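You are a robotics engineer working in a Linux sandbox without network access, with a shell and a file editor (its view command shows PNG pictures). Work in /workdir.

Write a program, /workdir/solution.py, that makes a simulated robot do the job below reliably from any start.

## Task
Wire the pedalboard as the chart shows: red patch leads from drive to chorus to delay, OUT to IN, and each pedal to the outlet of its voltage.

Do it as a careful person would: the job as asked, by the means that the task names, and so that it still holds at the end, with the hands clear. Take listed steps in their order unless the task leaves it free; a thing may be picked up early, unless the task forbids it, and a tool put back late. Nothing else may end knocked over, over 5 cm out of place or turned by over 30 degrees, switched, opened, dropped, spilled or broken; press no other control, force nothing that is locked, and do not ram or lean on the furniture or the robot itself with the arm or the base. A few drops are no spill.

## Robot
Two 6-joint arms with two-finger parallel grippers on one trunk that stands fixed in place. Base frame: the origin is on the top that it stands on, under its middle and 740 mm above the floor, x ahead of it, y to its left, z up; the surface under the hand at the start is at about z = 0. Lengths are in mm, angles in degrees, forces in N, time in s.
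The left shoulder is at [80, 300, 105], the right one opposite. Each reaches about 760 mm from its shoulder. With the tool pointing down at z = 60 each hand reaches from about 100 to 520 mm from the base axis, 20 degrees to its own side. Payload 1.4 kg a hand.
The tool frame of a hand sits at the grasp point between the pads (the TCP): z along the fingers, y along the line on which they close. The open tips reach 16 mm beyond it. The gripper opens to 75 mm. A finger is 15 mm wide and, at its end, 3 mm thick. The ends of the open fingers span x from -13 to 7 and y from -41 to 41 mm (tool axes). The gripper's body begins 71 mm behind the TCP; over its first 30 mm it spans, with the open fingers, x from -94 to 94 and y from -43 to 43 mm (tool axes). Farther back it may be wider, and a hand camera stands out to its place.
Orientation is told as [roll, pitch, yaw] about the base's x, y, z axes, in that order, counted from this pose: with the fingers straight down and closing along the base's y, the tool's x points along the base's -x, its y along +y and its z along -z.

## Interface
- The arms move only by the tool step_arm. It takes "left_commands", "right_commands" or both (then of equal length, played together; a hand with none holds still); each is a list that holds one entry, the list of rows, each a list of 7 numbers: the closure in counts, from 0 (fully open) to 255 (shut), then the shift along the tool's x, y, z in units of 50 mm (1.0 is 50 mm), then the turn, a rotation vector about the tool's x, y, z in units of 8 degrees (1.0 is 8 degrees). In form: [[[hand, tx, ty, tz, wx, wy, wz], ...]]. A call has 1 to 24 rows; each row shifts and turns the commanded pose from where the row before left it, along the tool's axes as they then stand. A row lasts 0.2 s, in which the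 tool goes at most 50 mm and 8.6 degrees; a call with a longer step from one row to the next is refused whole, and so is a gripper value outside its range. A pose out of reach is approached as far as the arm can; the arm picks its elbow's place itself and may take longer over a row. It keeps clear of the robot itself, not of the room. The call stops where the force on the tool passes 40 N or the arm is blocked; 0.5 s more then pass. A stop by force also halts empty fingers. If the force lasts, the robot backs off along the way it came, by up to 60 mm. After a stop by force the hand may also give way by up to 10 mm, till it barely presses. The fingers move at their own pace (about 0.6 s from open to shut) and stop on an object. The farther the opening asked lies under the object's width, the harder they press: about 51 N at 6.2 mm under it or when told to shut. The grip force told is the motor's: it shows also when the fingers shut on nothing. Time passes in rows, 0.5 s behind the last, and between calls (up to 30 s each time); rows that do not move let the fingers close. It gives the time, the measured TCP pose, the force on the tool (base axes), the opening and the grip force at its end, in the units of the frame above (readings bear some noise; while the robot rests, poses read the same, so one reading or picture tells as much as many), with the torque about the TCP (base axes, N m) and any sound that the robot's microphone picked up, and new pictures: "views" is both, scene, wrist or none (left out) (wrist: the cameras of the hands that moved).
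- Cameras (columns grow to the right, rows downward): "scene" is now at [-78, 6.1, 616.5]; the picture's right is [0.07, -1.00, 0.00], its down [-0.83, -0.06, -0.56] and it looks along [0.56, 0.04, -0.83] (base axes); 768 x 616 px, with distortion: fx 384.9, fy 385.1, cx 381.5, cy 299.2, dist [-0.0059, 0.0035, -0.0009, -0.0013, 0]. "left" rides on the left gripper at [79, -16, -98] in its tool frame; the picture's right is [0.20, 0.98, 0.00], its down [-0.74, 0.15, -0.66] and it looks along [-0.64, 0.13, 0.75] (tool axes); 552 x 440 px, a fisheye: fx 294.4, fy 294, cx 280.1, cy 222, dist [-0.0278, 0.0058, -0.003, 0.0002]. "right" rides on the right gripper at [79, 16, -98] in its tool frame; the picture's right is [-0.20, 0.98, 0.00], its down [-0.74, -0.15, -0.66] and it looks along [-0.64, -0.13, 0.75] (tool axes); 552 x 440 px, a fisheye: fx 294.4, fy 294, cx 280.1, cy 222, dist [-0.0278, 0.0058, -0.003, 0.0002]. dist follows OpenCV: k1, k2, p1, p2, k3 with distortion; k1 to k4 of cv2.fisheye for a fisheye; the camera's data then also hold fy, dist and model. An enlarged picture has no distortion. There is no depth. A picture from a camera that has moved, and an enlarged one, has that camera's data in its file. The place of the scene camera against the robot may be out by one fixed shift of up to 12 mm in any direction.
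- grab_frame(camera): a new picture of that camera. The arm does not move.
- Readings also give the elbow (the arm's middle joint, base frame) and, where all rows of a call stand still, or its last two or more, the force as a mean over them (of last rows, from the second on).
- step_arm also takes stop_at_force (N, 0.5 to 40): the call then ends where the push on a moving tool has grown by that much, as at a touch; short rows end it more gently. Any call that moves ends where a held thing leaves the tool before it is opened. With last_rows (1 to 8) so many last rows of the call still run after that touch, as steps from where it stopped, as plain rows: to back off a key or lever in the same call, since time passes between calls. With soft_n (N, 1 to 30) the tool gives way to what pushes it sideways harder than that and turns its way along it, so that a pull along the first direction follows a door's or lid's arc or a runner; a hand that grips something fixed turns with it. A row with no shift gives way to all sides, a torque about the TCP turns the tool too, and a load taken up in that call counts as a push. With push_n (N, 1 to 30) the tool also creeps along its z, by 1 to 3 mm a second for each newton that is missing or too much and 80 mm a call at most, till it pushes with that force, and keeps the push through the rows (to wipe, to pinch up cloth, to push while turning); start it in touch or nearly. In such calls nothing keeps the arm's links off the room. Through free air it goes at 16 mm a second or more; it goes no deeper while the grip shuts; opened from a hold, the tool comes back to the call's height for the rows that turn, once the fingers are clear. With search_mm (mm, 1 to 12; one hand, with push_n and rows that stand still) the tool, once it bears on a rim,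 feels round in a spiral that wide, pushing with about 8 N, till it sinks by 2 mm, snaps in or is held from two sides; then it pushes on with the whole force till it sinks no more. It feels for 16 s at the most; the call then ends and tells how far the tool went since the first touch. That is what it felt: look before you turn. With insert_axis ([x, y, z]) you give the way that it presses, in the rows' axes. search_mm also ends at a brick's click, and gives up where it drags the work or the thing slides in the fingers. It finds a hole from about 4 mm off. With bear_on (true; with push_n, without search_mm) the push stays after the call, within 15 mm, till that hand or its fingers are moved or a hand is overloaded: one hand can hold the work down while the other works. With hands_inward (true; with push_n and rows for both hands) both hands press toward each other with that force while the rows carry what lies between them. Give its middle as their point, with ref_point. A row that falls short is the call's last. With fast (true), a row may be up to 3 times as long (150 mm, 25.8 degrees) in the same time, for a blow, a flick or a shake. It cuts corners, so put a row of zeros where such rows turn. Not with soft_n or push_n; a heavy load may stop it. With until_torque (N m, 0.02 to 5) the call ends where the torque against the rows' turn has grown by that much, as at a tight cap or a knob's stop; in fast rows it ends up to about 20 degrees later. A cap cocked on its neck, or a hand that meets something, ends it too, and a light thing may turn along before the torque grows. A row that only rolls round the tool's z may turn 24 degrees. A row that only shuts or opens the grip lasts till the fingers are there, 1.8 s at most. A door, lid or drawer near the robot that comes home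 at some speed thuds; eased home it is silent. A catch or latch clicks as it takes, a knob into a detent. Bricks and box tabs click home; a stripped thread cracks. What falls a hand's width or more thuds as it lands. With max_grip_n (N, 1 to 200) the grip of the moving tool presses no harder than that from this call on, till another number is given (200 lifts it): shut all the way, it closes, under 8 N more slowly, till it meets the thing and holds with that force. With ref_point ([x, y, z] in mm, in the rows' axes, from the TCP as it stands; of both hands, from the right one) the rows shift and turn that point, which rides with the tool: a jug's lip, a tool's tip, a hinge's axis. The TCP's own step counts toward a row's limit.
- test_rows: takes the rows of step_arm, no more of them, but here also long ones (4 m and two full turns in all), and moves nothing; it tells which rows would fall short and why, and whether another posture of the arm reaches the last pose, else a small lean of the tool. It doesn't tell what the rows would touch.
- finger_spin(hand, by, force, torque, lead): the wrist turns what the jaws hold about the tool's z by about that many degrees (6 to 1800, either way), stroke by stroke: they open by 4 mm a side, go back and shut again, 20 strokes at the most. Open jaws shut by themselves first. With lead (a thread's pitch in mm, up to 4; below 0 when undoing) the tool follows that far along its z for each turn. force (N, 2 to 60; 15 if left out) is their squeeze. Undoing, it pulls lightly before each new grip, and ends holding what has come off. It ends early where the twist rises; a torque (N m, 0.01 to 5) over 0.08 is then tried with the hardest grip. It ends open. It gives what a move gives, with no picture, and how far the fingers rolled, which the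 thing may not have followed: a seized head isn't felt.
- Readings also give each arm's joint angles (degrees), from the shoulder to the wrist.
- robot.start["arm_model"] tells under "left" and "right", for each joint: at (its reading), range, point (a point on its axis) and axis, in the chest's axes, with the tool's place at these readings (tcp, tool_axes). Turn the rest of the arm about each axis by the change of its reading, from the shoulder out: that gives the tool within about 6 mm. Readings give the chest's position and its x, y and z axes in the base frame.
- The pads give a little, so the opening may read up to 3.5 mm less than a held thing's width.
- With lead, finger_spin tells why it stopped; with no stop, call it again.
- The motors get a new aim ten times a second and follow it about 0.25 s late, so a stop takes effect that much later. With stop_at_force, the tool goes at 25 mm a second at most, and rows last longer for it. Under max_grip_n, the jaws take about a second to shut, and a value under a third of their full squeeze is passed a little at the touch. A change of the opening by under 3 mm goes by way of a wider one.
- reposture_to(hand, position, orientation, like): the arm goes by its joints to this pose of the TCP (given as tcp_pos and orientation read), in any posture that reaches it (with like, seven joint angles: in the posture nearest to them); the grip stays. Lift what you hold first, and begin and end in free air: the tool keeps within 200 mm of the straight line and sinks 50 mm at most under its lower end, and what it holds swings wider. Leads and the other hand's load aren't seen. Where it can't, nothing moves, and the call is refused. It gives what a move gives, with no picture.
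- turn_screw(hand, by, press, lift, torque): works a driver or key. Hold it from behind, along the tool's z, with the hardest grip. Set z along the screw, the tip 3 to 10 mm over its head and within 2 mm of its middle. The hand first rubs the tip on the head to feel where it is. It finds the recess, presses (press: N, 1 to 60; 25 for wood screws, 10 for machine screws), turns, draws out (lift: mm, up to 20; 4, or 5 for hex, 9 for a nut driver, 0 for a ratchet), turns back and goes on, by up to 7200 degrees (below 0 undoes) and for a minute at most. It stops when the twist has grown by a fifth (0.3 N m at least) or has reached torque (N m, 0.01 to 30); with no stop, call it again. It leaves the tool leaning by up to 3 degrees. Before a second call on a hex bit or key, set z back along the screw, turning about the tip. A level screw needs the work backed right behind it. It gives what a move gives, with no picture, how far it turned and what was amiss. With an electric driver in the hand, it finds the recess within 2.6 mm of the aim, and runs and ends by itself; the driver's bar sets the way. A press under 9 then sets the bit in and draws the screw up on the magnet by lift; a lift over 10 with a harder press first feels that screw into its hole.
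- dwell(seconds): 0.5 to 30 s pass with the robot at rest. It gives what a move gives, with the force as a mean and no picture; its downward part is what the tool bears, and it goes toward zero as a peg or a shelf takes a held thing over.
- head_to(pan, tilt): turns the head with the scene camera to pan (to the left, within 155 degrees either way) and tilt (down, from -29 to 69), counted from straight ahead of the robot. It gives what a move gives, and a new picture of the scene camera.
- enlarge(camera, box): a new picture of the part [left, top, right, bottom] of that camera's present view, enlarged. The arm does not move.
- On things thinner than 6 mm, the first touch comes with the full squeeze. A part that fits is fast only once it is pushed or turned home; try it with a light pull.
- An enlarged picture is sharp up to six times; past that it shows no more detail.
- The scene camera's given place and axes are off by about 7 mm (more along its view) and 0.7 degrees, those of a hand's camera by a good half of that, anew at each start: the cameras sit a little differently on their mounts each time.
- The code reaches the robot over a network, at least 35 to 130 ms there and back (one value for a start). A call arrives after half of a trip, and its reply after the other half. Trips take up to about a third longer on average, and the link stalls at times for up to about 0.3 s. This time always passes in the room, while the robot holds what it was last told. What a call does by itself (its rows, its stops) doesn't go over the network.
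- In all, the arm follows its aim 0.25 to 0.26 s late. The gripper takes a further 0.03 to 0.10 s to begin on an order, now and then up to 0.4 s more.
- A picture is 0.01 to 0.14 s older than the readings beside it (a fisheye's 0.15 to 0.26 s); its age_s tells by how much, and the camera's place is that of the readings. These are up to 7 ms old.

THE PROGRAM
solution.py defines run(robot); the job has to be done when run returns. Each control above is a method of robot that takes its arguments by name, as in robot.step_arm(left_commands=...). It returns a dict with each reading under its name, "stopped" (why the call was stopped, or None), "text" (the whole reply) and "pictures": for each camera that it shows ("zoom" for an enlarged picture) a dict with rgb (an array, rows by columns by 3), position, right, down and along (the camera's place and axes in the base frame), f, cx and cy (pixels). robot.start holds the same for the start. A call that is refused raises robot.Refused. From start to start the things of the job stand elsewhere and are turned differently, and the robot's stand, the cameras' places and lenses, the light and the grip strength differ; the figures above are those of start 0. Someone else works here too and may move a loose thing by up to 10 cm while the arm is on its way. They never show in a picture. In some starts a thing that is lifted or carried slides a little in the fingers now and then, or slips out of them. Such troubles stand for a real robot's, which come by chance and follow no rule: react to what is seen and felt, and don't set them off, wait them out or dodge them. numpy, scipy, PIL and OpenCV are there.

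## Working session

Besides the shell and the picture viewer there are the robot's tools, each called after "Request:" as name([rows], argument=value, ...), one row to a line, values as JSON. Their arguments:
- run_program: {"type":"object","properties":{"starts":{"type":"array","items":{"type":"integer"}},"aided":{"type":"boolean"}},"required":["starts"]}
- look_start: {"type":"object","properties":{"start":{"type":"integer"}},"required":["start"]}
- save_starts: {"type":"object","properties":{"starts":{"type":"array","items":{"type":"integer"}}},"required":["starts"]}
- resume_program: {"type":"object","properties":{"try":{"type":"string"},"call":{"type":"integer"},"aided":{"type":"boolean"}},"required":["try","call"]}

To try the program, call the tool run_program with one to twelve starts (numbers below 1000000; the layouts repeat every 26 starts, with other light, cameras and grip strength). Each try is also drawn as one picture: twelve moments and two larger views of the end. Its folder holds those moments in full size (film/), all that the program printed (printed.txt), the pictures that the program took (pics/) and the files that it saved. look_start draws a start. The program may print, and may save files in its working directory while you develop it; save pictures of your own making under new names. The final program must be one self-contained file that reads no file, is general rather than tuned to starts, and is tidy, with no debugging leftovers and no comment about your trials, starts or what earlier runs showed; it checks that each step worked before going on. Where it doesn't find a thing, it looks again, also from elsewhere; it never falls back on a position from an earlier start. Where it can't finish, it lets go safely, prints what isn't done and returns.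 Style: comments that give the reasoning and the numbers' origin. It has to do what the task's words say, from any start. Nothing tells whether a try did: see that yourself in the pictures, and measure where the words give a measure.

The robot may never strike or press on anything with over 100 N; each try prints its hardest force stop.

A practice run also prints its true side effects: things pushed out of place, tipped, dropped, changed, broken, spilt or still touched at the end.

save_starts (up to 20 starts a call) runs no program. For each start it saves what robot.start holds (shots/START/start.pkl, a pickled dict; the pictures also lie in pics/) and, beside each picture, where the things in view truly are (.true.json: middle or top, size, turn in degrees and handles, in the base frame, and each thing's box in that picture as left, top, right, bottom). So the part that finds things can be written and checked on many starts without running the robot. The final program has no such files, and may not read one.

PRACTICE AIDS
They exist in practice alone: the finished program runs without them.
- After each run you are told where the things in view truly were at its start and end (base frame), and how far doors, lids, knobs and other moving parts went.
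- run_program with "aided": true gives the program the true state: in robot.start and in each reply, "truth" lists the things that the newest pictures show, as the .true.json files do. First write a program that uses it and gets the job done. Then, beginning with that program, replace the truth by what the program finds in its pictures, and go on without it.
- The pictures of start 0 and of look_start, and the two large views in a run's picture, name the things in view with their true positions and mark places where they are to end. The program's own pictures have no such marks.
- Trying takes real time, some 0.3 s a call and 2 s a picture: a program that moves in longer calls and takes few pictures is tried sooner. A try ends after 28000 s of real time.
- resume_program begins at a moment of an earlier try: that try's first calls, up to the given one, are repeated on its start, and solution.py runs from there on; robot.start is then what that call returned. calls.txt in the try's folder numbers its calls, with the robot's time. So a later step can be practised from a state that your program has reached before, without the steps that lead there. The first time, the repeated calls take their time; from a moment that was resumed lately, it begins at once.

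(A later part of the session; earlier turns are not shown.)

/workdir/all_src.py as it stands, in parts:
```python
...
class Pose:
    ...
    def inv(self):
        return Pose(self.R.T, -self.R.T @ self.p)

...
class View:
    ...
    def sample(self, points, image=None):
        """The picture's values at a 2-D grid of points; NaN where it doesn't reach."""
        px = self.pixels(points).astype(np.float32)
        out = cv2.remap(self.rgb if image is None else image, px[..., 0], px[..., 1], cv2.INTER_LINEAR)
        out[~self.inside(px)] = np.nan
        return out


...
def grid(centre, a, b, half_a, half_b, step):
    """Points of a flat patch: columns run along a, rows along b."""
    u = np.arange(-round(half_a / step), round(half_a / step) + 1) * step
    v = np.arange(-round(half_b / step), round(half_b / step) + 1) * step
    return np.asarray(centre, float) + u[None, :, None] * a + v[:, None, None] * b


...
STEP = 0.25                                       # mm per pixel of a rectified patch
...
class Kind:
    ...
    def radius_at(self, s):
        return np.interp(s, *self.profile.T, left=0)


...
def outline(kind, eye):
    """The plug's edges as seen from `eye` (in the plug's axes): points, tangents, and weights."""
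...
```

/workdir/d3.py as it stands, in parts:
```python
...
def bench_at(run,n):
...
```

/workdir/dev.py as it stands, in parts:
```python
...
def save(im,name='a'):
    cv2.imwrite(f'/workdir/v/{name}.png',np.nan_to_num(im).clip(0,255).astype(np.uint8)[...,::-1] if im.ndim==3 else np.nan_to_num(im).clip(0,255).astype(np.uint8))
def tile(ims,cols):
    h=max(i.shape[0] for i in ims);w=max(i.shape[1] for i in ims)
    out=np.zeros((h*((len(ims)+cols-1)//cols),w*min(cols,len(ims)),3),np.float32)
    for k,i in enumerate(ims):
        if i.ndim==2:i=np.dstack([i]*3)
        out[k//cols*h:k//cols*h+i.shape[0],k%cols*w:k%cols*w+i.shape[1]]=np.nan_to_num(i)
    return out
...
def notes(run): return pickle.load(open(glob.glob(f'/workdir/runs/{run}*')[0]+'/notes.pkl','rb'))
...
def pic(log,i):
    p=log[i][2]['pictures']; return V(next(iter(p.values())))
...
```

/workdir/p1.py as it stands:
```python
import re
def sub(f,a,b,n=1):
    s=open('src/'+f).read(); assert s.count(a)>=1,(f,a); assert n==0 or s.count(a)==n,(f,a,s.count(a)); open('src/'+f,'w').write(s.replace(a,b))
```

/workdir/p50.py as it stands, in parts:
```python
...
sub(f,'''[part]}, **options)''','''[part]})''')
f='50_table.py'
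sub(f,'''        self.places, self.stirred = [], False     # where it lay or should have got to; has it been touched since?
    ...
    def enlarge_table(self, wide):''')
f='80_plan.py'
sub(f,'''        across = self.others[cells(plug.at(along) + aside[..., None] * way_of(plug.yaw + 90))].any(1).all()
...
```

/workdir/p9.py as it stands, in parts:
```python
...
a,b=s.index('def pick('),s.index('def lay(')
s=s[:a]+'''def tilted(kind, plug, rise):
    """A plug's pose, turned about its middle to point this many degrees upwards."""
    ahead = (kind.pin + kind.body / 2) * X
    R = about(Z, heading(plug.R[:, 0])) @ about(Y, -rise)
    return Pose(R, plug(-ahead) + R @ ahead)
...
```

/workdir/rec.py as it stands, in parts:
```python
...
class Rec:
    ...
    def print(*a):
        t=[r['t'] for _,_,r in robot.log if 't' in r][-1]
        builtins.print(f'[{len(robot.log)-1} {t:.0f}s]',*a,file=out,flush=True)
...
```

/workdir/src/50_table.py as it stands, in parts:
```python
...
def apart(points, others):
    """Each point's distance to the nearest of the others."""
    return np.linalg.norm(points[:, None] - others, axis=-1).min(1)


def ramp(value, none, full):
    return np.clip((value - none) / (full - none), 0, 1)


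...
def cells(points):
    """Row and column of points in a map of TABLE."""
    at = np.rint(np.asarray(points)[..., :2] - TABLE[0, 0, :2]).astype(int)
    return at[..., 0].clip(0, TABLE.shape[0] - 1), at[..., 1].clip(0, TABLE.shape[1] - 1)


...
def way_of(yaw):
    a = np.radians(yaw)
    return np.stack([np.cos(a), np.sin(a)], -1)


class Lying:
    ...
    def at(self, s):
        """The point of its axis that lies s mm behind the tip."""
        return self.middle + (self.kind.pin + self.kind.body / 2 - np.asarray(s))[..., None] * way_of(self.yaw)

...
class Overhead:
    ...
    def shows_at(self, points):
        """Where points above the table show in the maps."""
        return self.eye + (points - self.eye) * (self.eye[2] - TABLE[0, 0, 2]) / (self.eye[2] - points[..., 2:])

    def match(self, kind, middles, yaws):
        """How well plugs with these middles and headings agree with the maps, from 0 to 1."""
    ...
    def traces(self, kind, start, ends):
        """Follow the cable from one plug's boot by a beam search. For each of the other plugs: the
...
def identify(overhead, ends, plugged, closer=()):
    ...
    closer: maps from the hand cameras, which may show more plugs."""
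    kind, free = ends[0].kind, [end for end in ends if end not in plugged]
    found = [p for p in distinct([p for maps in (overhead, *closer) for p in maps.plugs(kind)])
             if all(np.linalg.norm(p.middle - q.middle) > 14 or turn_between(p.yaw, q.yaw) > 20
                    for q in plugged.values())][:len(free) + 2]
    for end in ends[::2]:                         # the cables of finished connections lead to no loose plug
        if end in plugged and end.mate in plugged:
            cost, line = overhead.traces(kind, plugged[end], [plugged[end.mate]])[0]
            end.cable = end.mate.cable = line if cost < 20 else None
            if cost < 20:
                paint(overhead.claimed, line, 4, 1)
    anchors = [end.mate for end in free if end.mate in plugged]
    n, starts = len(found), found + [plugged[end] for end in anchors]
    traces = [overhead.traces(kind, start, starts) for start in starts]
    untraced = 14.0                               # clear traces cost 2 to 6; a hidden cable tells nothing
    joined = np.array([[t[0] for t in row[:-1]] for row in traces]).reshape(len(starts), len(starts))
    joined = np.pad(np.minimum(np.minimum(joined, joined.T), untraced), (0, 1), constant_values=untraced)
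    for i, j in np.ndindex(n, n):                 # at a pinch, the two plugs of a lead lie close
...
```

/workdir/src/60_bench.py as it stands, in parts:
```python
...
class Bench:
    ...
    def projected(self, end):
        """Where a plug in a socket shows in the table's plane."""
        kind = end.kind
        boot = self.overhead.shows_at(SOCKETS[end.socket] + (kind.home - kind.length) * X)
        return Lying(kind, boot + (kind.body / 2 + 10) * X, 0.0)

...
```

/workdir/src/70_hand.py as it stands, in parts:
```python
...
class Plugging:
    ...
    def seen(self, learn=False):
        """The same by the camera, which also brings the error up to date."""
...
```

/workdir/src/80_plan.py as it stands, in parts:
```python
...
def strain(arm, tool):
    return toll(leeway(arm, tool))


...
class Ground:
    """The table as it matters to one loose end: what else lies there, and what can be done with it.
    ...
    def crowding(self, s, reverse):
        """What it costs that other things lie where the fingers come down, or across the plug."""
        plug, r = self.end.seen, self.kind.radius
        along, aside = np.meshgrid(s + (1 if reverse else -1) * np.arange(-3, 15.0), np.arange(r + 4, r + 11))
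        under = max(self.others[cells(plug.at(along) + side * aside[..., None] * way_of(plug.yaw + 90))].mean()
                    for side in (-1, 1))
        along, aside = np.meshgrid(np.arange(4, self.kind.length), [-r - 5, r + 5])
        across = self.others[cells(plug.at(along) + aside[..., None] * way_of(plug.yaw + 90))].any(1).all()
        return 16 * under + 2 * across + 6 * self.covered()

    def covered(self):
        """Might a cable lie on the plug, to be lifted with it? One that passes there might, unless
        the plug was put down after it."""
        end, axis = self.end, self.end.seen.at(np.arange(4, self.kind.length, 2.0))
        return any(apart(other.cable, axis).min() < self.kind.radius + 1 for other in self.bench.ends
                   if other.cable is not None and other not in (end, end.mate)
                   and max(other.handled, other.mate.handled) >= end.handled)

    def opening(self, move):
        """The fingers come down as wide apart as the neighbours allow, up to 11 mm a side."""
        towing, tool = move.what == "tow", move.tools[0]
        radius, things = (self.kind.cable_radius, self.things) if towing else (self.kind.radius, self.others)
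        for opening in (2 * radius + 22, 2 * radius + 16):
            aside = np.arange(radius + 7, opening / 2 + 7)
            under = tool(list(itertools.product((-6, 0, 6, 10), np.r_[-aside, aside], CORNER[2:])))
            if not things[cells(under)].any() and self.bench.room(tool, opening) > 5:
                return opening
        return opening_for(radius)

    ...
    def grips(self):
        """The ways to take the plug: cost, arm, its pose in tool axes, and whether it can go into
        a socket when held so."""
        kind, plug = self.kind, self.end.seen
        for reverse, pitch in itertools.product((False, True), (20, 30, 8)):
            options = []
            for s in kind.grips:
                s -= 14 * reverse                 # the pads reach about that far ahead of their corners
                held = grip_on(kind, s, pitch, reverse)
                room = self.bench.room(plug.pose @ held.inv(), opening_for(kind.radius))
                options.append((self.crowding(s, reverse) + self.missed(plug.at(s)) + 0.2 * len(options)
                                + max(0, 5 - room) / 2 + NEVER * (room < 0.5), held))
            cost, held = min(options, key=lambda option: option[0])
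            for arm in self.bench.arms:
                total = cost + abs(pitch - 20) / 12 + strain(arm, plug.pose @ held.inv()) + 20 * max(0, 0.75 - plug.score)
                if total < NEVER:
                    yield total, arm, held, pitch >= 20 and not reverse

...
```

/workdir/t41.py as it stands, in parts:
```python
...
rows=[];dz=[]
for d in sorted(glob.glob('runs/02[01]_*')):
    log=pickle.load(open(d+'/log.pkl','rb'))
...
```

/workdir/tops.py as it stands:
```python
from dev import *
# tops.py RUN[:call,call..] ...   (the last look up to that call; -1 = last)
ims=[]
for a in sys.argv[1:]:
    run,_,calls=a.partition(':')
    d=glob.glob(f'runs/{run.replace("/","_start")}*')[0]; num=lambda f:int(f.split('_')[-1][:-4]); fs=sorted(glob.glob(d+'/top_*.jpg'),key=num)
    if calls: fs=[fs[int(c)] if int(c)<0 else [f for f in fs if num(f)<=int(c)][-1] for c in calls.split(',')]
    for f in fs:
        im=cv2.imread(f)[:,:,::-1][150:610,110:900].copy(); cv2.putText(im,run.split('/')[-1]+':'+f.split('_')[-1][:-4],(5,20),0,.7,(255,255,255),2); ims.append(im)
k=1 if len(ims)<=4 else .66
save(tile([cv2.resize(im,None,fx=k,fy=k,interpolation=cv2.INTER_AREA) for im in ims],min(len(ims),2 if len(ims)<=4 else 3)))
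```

Request:
resume_program(try="021_start124", call=338)

```text
start 124: the program ran to its end; ended at 710 s after 185 calls; force stops 0; side effects: none; picture: runs/022_start124/film.png
truly, at the start (base frame, mm): red patch lead middle [249.0, 328.0, 3.0]; patch plug middle [269.0, 225.0, 7.0], turned -5.0 degrees; patch plug middle [229.0, 225.0, 7.0], turned -39.0 degrees; red patch lead middle [292.0, 190.0, 3.0]; patch plug middle [323.0, 99.0, 7.0], turned 8.0 degrees; patch plug middle [286.0, 84.0, 7.0], turned -150.0 degrees; black power lead middle [292.0, -190.0, 3.0]; black power plug middle [229.0, -45.0, 6.0], turned 176.0 degrees; black power plug middle [271.0, -48.0, 6.0], turned -33.0 degrees; black power lead middle [299.0, -175.0, 4.0]; black power plug middle [304.0, -22.0, 5.0], turned -10.0 degrees; black power plug middle [343.0, -33.0, 5.0], turned -11.0 degrees; black power lead middle [322.0, -367.0, 2.0]; black power plug middle [455.0, -296.0, 6.0], turned -62.0 degrees; black power plug middle [469.0, -334.0, 6.0], turned -59.0 degrees; pedalboard middle [461.0, -2.0, 40.0], turned -90.0 degrees
truly, at the end (base frame, mm): red patch lead middle [283.0, 122.0, 21.0]; patch plug middle [383.0, 153.0, 40.0], turned -88.0 degrees; patch plug middle [384.0, 95.0, 40.0], turned -83.0 degrees; red patch lead middle [289.0, 26.0, 21.0]; patch plug middle [384.0, 35.0, 40.0], turned -86.0 degrees; patch plug middle [384.0, -23.0, 40.0], turned -74.0 degrees; black power lead middle [291.0, -48.0, 12.0]; black power plug middle [313.0, 100.0, 6.0], turned 158.0 degrees; black power plug middle [378.0, -53.0, 41.0], turned 99.0 degrees; black power lead middle [290.0, 2.0, 25.0]; black power plug middle [376.0,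 134.0, 12.0], turned -173.0 degrees; black power plug middle [379.0, -181.0, 40.0], turned 84.0 degrees; black power lead middle [310.0, -19.0, 25.0]; black power plug middle [376.0, 182.0, 39.0], turned -85.0 degrees; black power plug middle [379.0, -216.0, 40.0], turned -49.0 degrees; pedalboard middle [461.0, -2.0, 40.0], turned -90.0 degrees
```

```bash
cd /workdir && grep -v "opening\|before\|sight\|tip \|down 1[69]" runs/022_start124/out.txt | sed -n '/^\[4[3-9] /,$p' | cut -c1-150 | head -60; python tops.py 022/124:-6,-5,-4,-3,-2,-1
```

```text
[49 458s] look base [-390.5    8.6] 0.0 [None, None, None, None, 0.96, None, 0.87, 0.85, None, None]
[52 458s] STEP plug 4 [-91.6 -63.8] 28 left cost 0.8 ('drive', 1) ('pitch', 20, '')
[54 465s]    fit 0.45 [-1.6 -1.4  0.2] [-0.   1.4  0.9]
[57 468s]    down 6.5 [ 1.8  0.9 -1.   0.3  0.2  0.3] [-0.5 -0.7  2.3]
[58 469s]    round 11.4 0.0
[59 470s]    down -1 [-0.7  0.2  2.3  0.3  0.1  0.1] [ 3.4 -6.4  2.7]
[61 474s]    gap 9.5
[65 478s]    fit 0.4 [-1.1  0.3 -1.1] [ 0.  -0.1 -0.2]
[70 483s]    touched [ 2.   0.5 -0.8]
[71 484s]    entered [ 3.7  0.4 -0.7]
[72 486s]    pushed 10 [14.1  0.3 -0. ] [-17.    0.8  -1.8] snap None
[80 492s] SETBACK came out ('delay', 1)
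[80 492s] look base [-390.5    8.6] 0.0 [None, None, None, None, None, None, 0.92, 0.72, None, None]
[80 492s] SEARCH [array([-86.7, -46.1]), array([-70., -49.])]
[90 502s] STEP plug 8 [ -76.6 -116.5] -96 left cost 7.5 ('delay', 1) ('pitch', 20, '')
[93 513s]    wider 0.3 0.38
[93 513s]    fit 0.3 [ 5.3 -7.9 -0.6] [-0.   1.3 -1.2]
[93 513s] SETBACK the power plug isn't where it should be
[100 521s] look base [-390.5    8.6] 0.0 [None, None, None, None, None, None, 0.91, 0.72, None, None]
[100 521s] SEARCH [array([-87.1, -42.6]), array([ -76.6, -116.5])]
[113 538s] STEP tow 8 [ -75.8 -118.2] -94 right cost 9.5 ([-110.0, -72.0], -48) ([-84.0, -56.0], [-161.0, -35.0])
[115 548s]    cable at (np.float64(0.9129205391145492), array([-8.1, -2.3,  0. ]))
[118 551s]    down -1.5 [-1.1 -1.2  3.3  0.   0.1  0. ] [ 1.  -0.9  3.1]
[119 553s]    pinch 2.8 10.5
[120 556s]    towed 3.0 [ 3.3 -0.9  4.2 -0.1 -0.6 -0.5] [ 1.2 -1.3  1.5]
[128 566s] look base [-390.5    8.6] 0.0 [None, None, None, None, None, None, 0.91, 0.75, None, None]
[128 566s] SEARCH [array([-34.8, 200.6]), array([-110.4,  -72.3])]
[139 582s] STEP tow 8 [-18.7 194.2] 4 left cost 17.3 ([-72.0, 139.0], -4) ([-109.0, 84.0], [-179.0, 44.0])
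[141 591s]    cable at (np.float64(0.7795921281546601), array([-5.1,  4.5,  0. ]))
[144 594s]    down -1.5 [ 1.3 -2.1  9.3 -0.3 -0.3 -0.3] [1.1 0.5 9.7]
[145 596s]    pinch 2.6 11.7
[146 598s]    towed 2.6 [-0.3  1.1  2.8  0.3 -0.1 -0.1] [0.7 0.4 2.6]
[154 605s] look base [-390.5    8.6] 0.0 [None, None, None, None, None, None, None, None, 0.96, None]
[157 605s] STEP plug 8 [-202.5  109.9] 121 right cost 2.0 ('delay', 1) ('pitch', 20, '')
[160 614s]    fit 0.56 [7.4 1.8 2.2] [-0.   4.6 -2.3]
[163 618s]    down 6.5 [-1.  -1.  -1.4 -0.4  0.1 -0.1] [0.8 0.3 1.9]
[164 619s]    round 12.1 0.0
[165 620s]    down -1 [ 1.   0.8  2.  -0.1 -0.   0. ] [0.5 0.  2.8]
[167 623s]    gap 9.5
[172 631s]    fit 0.54 [ 0.6 -0.1 -1.1] [ 0.   2.5 -0. ]
[180 639s]    touched [ 3.  -0.8 -1.2]
[181 640s]    entered [ 4.6 -1.1 -0.6]
[182 642s]    pushed 10 [15.2 -1.9 -0.4] [-17.2  -5.4  -2.2] snap None
[190 648s] look base [-390.5    8.5] 0.0 [None, None, None, None, None, None, None, 1.0, None, None]
[190 648s] SEARCH [array([ -50.7, -161.6]), array([-174.8,  119. ])]
[201 666s] STEP tow 6 [-166.1   30.7] -127 left cost 13.4 ([-149.0, 56.0], -125) ([-125.0, 91.0], [-110.0, 117.0])
[204 677s]    cable at (np.float64(0.48887561937009005), array([-11.2,   4.2,  -0. ]))
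[207 680s]    down -1.5 [0.9 0.7 6.1 0.1 0.  0. ] [ 0.3 -1.5  7. ]
[208 682s]    pinch 1.6 0.5
[208 682s] SETBACK the left hand doesn't feel one power cable
[215 689s] look base [-390.5    8.6] 0.0 [None, None, None, None, None, None, None, 0.59, None, None]
[216 689s] STEP tow 7 [-24.8 129.4] -49 left cost 27.6 ([-51.0, 129.0], -37) ([-92.0, 138.0], [-118.0, 123.0])
[218 697s]    cable at (np.float64(0.9738163525937509), array([-3.,  2.,  0.]))
[221 701s]    down -1.5 [ 0.3 -0.5  5.2 -0.1 -0.4 -0.2] [0.4 0.3 9.2]
[222 702s]    pinch 3.1 6.4
[223 703s] SETBACK the left arm was stopped (stopped in row 4 (left hand): the held thing left the tool; the commanded pose is now the measured one)
[227 710s] STUCK
[227 710s] Not done: the power lead between the supply and the chorus.
```

View /workdir/v/a.png

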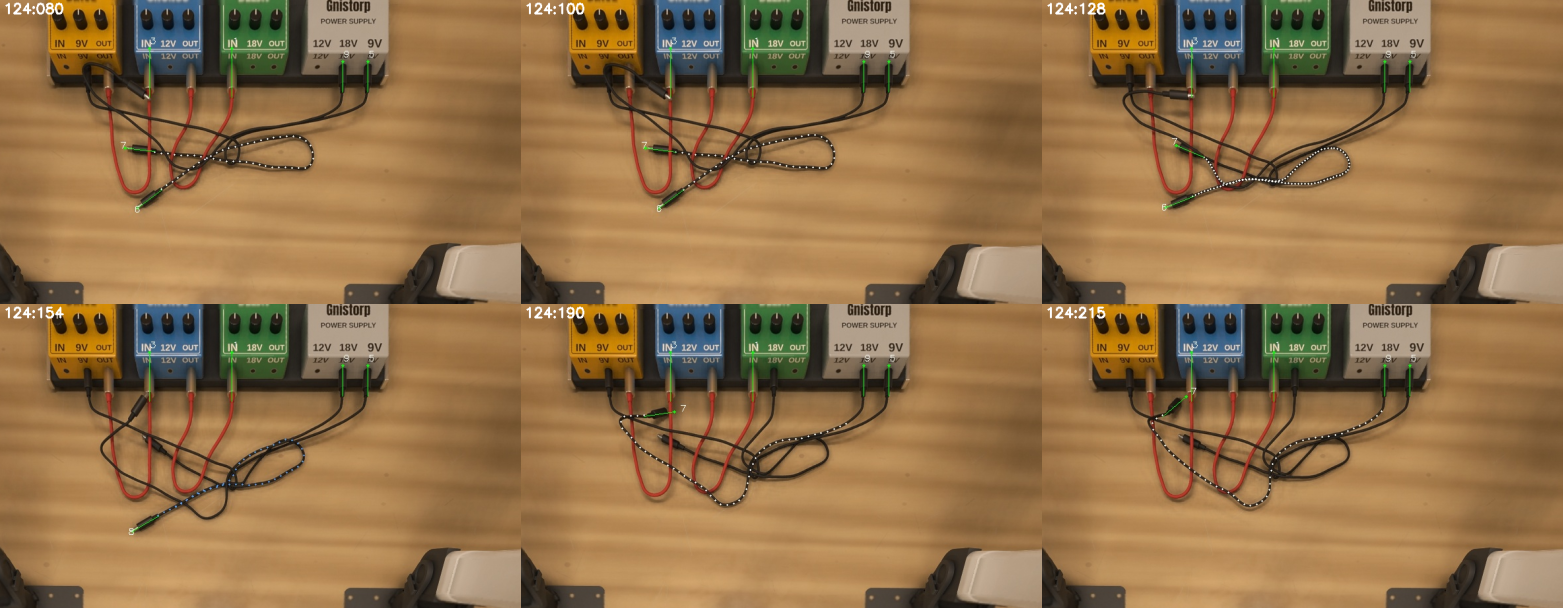

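```bash
cd /workdir && cat crop.py; python - <<'E'
from dev import *
log=loadlog('022_start124')
ims=[]
for i in (47,54,63,65):
    print(i,log[i][0],log[i][1] if log[i][0]!='step_arm' else '')
    if log[i][2].get('pictures'): 
        im=pic(log,i).rgb; ims.append(cv2.resize(im,None,fx=560/im.shape[0],fy=560/im.shape[0]))
save(tile(ims,2))
E
```

```text
from dev import *
# crop.py RUN:call,call : hand picture round the fingertips, enlarged
ims=[]
for a in sys.argv[1:]:
    run,_,calls=a.partition(':'); run=run.replace('/','_start'); log=loadlog(run)
    for c in map(int,calls.split(',')):
        v=pic(log,c); h=log[c][1]['camera']; im=v.rgb
        if log[c][0]!='enlarge':
            r=[l[2] for l in log[:c+1] if h+'_tcp_pos' in l[2]][-1]; t=toolpose(r,h); px=v.pixels(t(CORNER-14*X-8*Z),v.told).astype(int)
            im=im[px[1]-45:px[1]+45,px[0]-45:px[0]+45]
        im=cv2.resize(im,(390,390),interpolation=cv2.INTER_CUBIC); im=255*(im.clip(0,255)/255)**.7
        cv2.putText(im,f'{run[9:]}:{c}',(5,20),0,.6,(255,255,255),2); ims.append(im)
save(tile(ims,4))
47 enlarge {'camera': 'scene', 'box': [185, 228, 441, 433]}
54 enlarge {'camera': 'left', 'box': [222, 114, 332, 224]}
63 grab_frame {'camera': 'left'}
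65 enlarge {'camera': 'left', 'box': [220, 149, 330, 259]}
```

View /workdir/v/a.png

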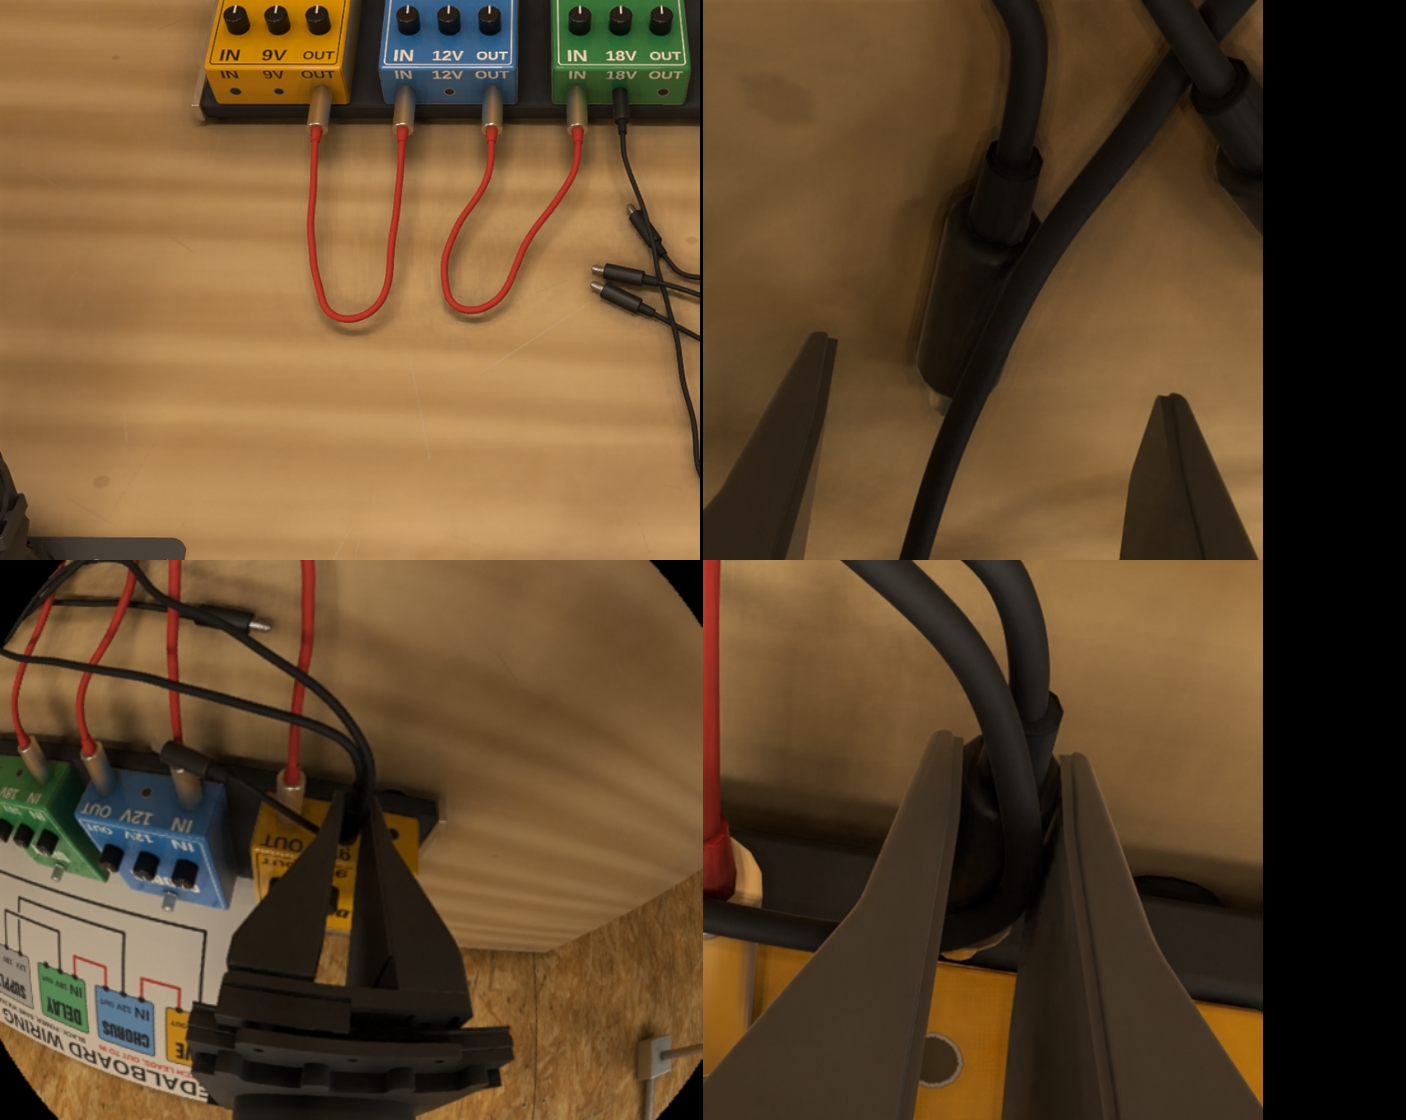

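```bash
cd /workdir && cat > p51.py <<'E'
from p1 import sub
f='80_plan.py'
sub(f,'''        """What it costs that other things lie where the fingers come down, or across the plug."""
''','''        """What it costs that other things lie where the fingers come down."""
''')
sub(f,'''        under = max(self.others[cells(plug.at(along) + side * aside[..., None] * way_of(plug.yaw + 90))].mean()
                    for side in (-1, 1))
        along, aside = np.meshgrid(np.arange(4, self.kind.length), [-r - 5, r + 5])
        across = self.others[cells(plug.at(along) + aside[..., None] * way_of(plug.yaw + 90))].any(1).all()
        return 16 * under + 2 * across + 6 * self.covered()

    def covered(self):
        """Might a cable lie on the plug, to be lifted with it? One that passes there might, unless
        the plug was put down after it."""
        end, axis = self.end, self.end.seen.at(np.arange(4, self.kind.length, 2.0))
        return any(apart(other.cable, axis).min() < self.kind.radius + 1 for other in self.bench.ends
                   if other.cable is not None and other not in (end, end.mate)
                   and max(other.handled, other.mate.handled) >= end.handled)
''','''        return 16 * max(self.around(along, side * aside).mean() for side in (-1, 1))

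    def around(self, along, aside):
        """Whether other things lie at these places: so far behind the plug's tip, and to its left."""
        plug = self.end.seen
        return self.others[cells(plug.at(along) + aside[..., None] * way_of(plug.yaw + 90))]

    def covering(self):
        """What it costs that a cable may lie on the plug and would be lifted with it. Worst is one
        that runs along the plug, as it gets shut in between the fingers."""
        end, r = self.end, self.kind.radius
        axis = end.seen.at(np.arange(2, self.kind.back + 5, 2.0))
        touch = max([(apart(other.cable, axis) < r + 1).sum() for other in self.bench.ends
                     if other.cable is not None and other not in (end, end.mate)], default=0)
        across = self.around(*np.meshgrid(np.arange(4, self.kind.length), [-r - 5, r + 5])).any(1).all()
        ahead = self.around(*np.meshgrid(np.arange(-17, -6), np.arange(-r - 2, r + 2))).any(0).all()
        return max(4 * across, 4 * ahead, min(2.5 * touch, 14))
''')
sub(f,'''        kind, plug = self.kind, self.end.seen
        for reverse, pitch in''','''        kind, plug = self.kind, self.end.seen
        doubt = self.covering() + 20 * max(0, 0.75 - plug.score)
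        for reverse, pitch in''')
sub(f,'''total = cost + abs(pitch - 20) / 12 + strain(arm, plug.pose @ held.inv()) + 20 * max(0, 0.75 - plug.score)''','''total = cost + doubt + abs(pitch - 20) / 12 + strain(arm, plug.pose @ held.inv())''')
E
python p51.py; cat > t43.py <<'E'
from d3 import *
import re
# all picks of runs 020, 021 with their covering cost; draw those > 0
out=[];ims=[]
for d in sorted(glob.glob('runs/02[01]_*')):
    run=d[5:].replace('_start','/'); looks=[i for w,i,k in notes(d[5:]) if w=='look']
    L=open(d+'/out.txt').read().split('\n')
    for q,l in enumerate(L):
        m=re.match(r'\[(\d+) .*STEP (plug|carry) (\d)',l)
        if not m: continue
        n=[i for i in looks if i<=int(m[1])][-1]; b=bench_at(run,n); e=b.ends[int(m[3])]
        if not e.seen: continue
        for x in b.ends[::2]:
            if x.socket and x.mate.socket:
                c,line=b.overhead.traces(x.kind,b.projected(x),[b.projected(x.mate)])[0]; x.cable=x.mate.cable=line if c<20 else None
        c=Ground(b,e).covering(); out.append(c)
        if c>0:
            g=grid([*e.seen.middle,4],-Y,-X,50,50,.55); im=np.nan_to_num(b.views[0].sample(g)); im2=np.nan_to_num(b.views[1].sample(g)); im=np.where(im>0,im,im2); im=np.where(im>0,im,np.nan_to_num(b.views[2].sample(g)))
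            cv2.putText(im,f'{run[4:]}:{n} {c}',(3,14),0,.5,(255,255,255),1); ims.append(im)
print(len(out),sum(c>0 for c in out)); save(tile(ims,8))
E
python t43.py
```

```text
292 34
```

View /workdir/v/a.png

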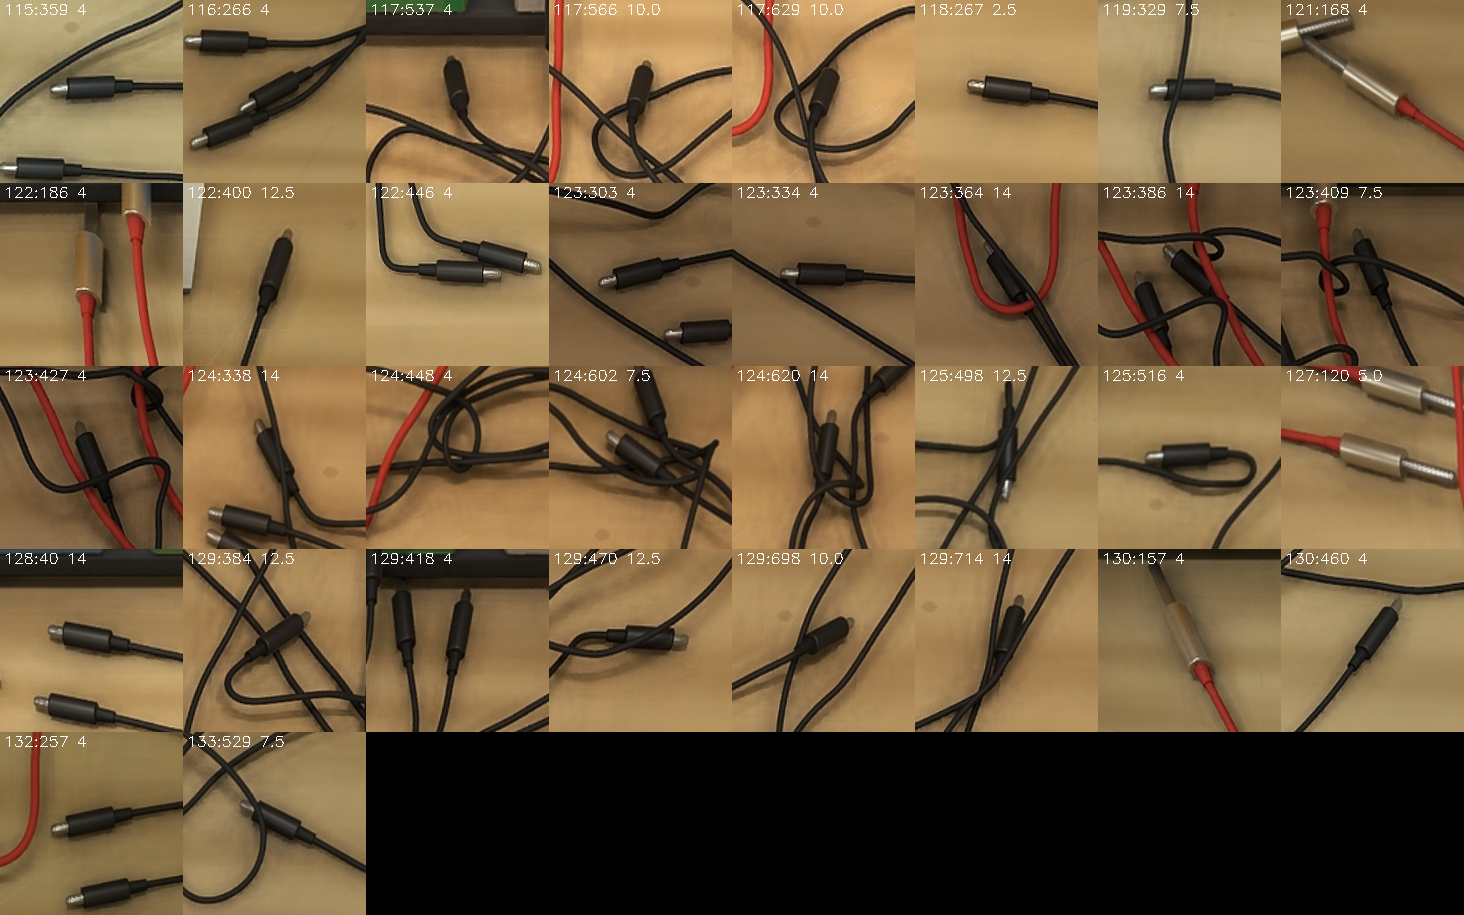

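```bash
cd /workdir && cat > p52.py <<'E'
from p1 import sub
f='80_plan.py'
s=open('src/'+f).read()
a=s.index('        return 16 * max(self.around(along'); b=s.index('    def opening(self, move):')
s=s[:a]+'''        return 16 * max(self.others[cells(plug.at(along) + side * aside[..., None] * way_of(plug.yaw + 90))].mean()
                        for side in (-1, 1))

    def covering(self):
        """What it costs that a cable meets the plug's outline. If it lies on top, it gets shut in
        between the fingers and carried off, and pulls its own plugs out."""
        plug, along = self.end.seen, np.arange(0, self.kind.back + 4)
        aside = 1.15 * self.kind.radius_at(along.clip(2, self.kind.back - 1)) + 2.5       # it is seen aslant
        ring = np.concatenate([plug.at(along) + side * aside[:, None] * way_of(plug.yaw + 90) for side in (-1, 1)]
                              + [plug.at(-3) + np.arange(-4, 5)[:, None] * way_of(plug.yaw + 90)])
        met = self.things[cells(self.bench.overhead.shows_at(ring @ [X, Y] + self.kind.radius * Z))].sum()
        self.met = met
        return 9 * ramp(met, 2, 7)

'''+s[b:]
open('src/'+f,'w').write(s)
sub('50_table.py','''            end.cable = end.mate.cable = line if cost < 20 else None
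''','')
E
python p52.py; cat > t43.py <<'E'
from d3 import *
import re
out=[];ims=[]
for d in sorted(glob.glob('runs/02[01]_*')):
    run=d[5:].replace('_start','/'); looks=[i for w,i,k in notes(d[5:]) if w=='look']
    L=open(d+'/out.txt').read().split('\n')
    for q,l in enumerate(L):
        m=re.match(r'\[(\d+) .*STEP (plug|carry) (\d)',l)
        if not m: continue
        n=[i for i in looks if i<=int(m[1])][-1]; b=bench_at(run,n); e=b.ends[int(m[3])]
        if not e.seen: continue
        G=Ground(b,e); G.covering(); c=G.met; out.append(c)
        if c>0:
            g=grid([*e.seen.middle,4],-Y,-X,45,45,.55); im=np.nan_to_num(b.views[0].sample(g)); im2=np.nan_to_num(b.views[1].sample(g)); im=np.where(im>0,im,im2); im=np.where(im>0,im,np.nan_to_num(b.views[2].sample(g)))
            cv2.putText(im,f'{run[4:]}:{n} {c}',(3,14),0,.5,(255,255,255),1); ims.append((c,im))
print(len(out),sum(c>0 for c in out)); save(tile([i for c,i in sorted(ims,key=lambda x:x[0])][-63:],9))
E
python t43.py
```

```text
292 292/workdir/all_src.py:743: RuntimeWarning: overflow encountered in scalar subtract
  return np.clip((value - none) / (full - none), 0, 1)
```

View /workdir/v/a.png

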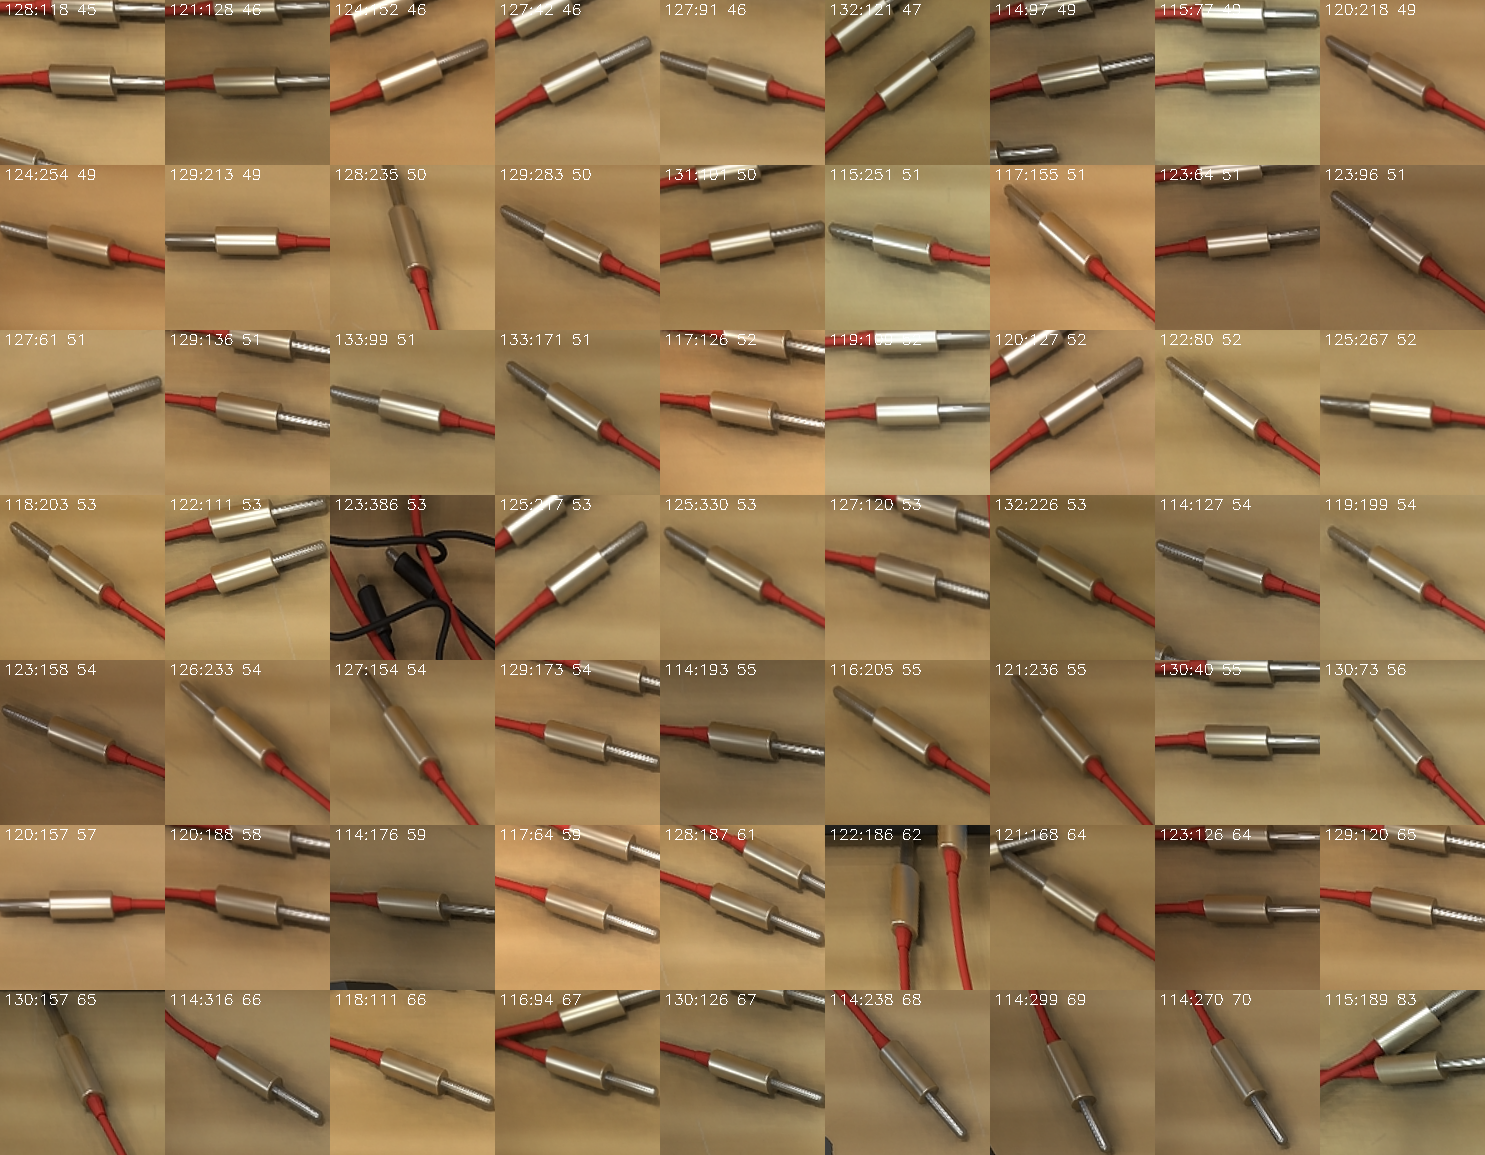

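```bash
cd /workdir && python - <<'E'
from p1 import sub
sub('80_plan.py','''        met = self.things[cells(self.bench.overhead.shows_at(ring @ [X, Y] + self.kind.radius * Z))].sum()
''','''        overhead = self.bench.overhead
        at = cells(overhead.shows_at(ring @ [X, Y] + self.kind.radius * Z))
        met = (np.maximum(overhead.maps["solid"][at], overhead.maps["red"][at]) > 0.7).sum()
''')
E
sed -i 's/\[-63:\],9/[-45:],9/' t43.py; python t43.py
```

```text
292 155
```

View /workdir/v/a.png

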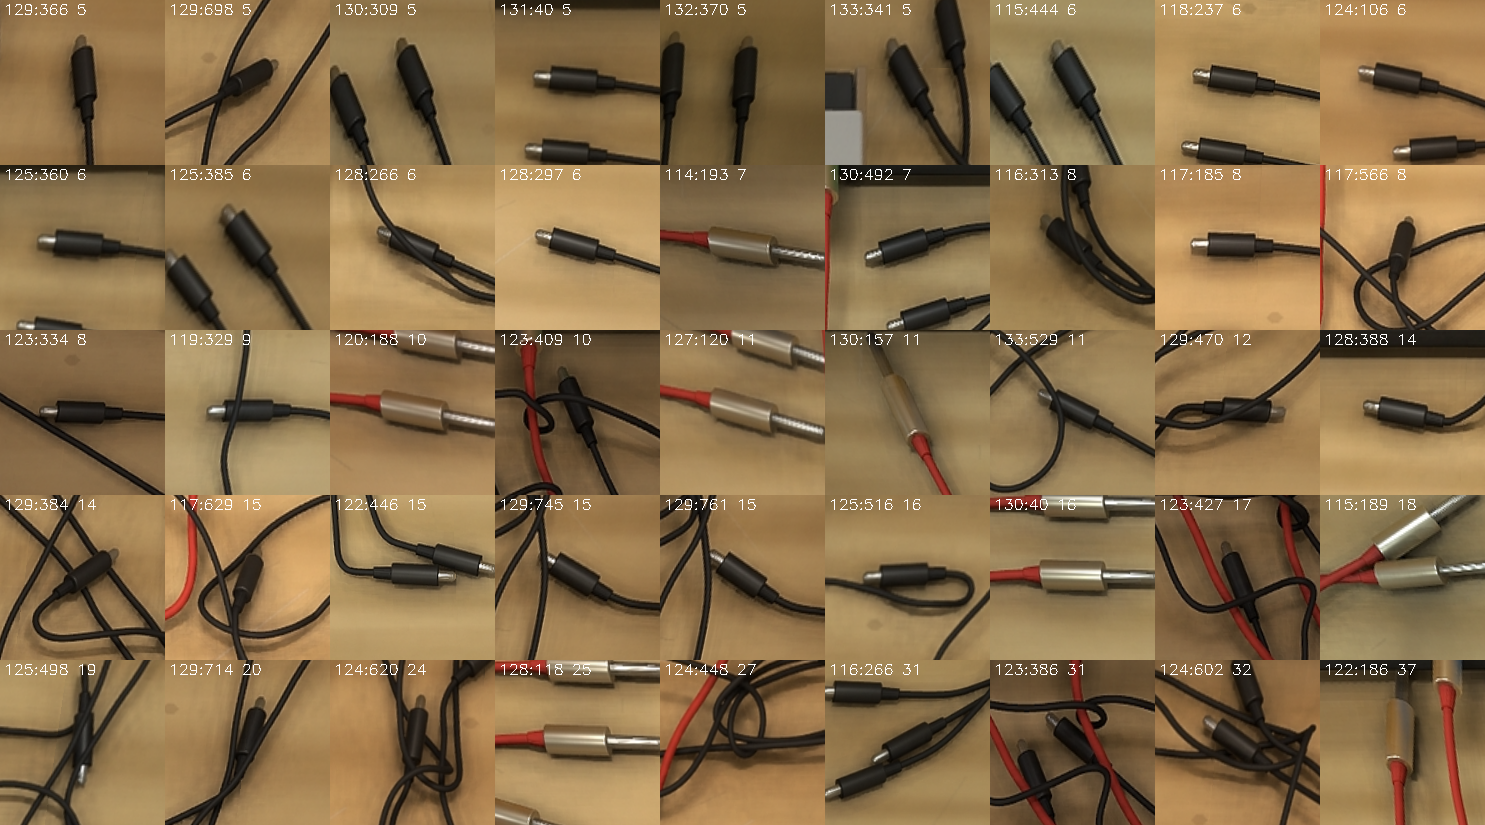

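```bash
cd /workdir && python - <<'E'
s=open('src/80_plan.py').read()
a=s.index('    def covering(self):'); b=s.index('    def opening(self, move):')
s=s[:a]+'''    def covering(self):
        """What it costs that a cable runs onto the plug, as an unbroken straight line shows. If it
        lies on top, it gets shut in between the fingers and carried off, and pulls its own plugs out."""
        plug, maps = self.end.seen, self.bench.overhead.maps
        starts = plug.at(np.arange(0, self.kind.back + 3, 2.0)) + np.array([-3, 0, 3])[:, None, None] * way_of(plug.yaw + 90)
        rays = cells(starts.reshape(-1, 1, 1, 2) + way_of(np.arange(0, 360, 6.0))[:, None] * np.arange(36)[:, None])
        unbroken = np.cumprod(np.maximum(maps["solid"][rays], maps["red"][rays]) > 0.5, -1)
        self.met = (unbroken * self.others[rays]).sum(-1).max()
        return 9 * ramp(self.met, 5, 9)

'''+s[b:]
open('src/80_plan.py','w').write(s)
E
python t43.py
```

```text
292 33
```

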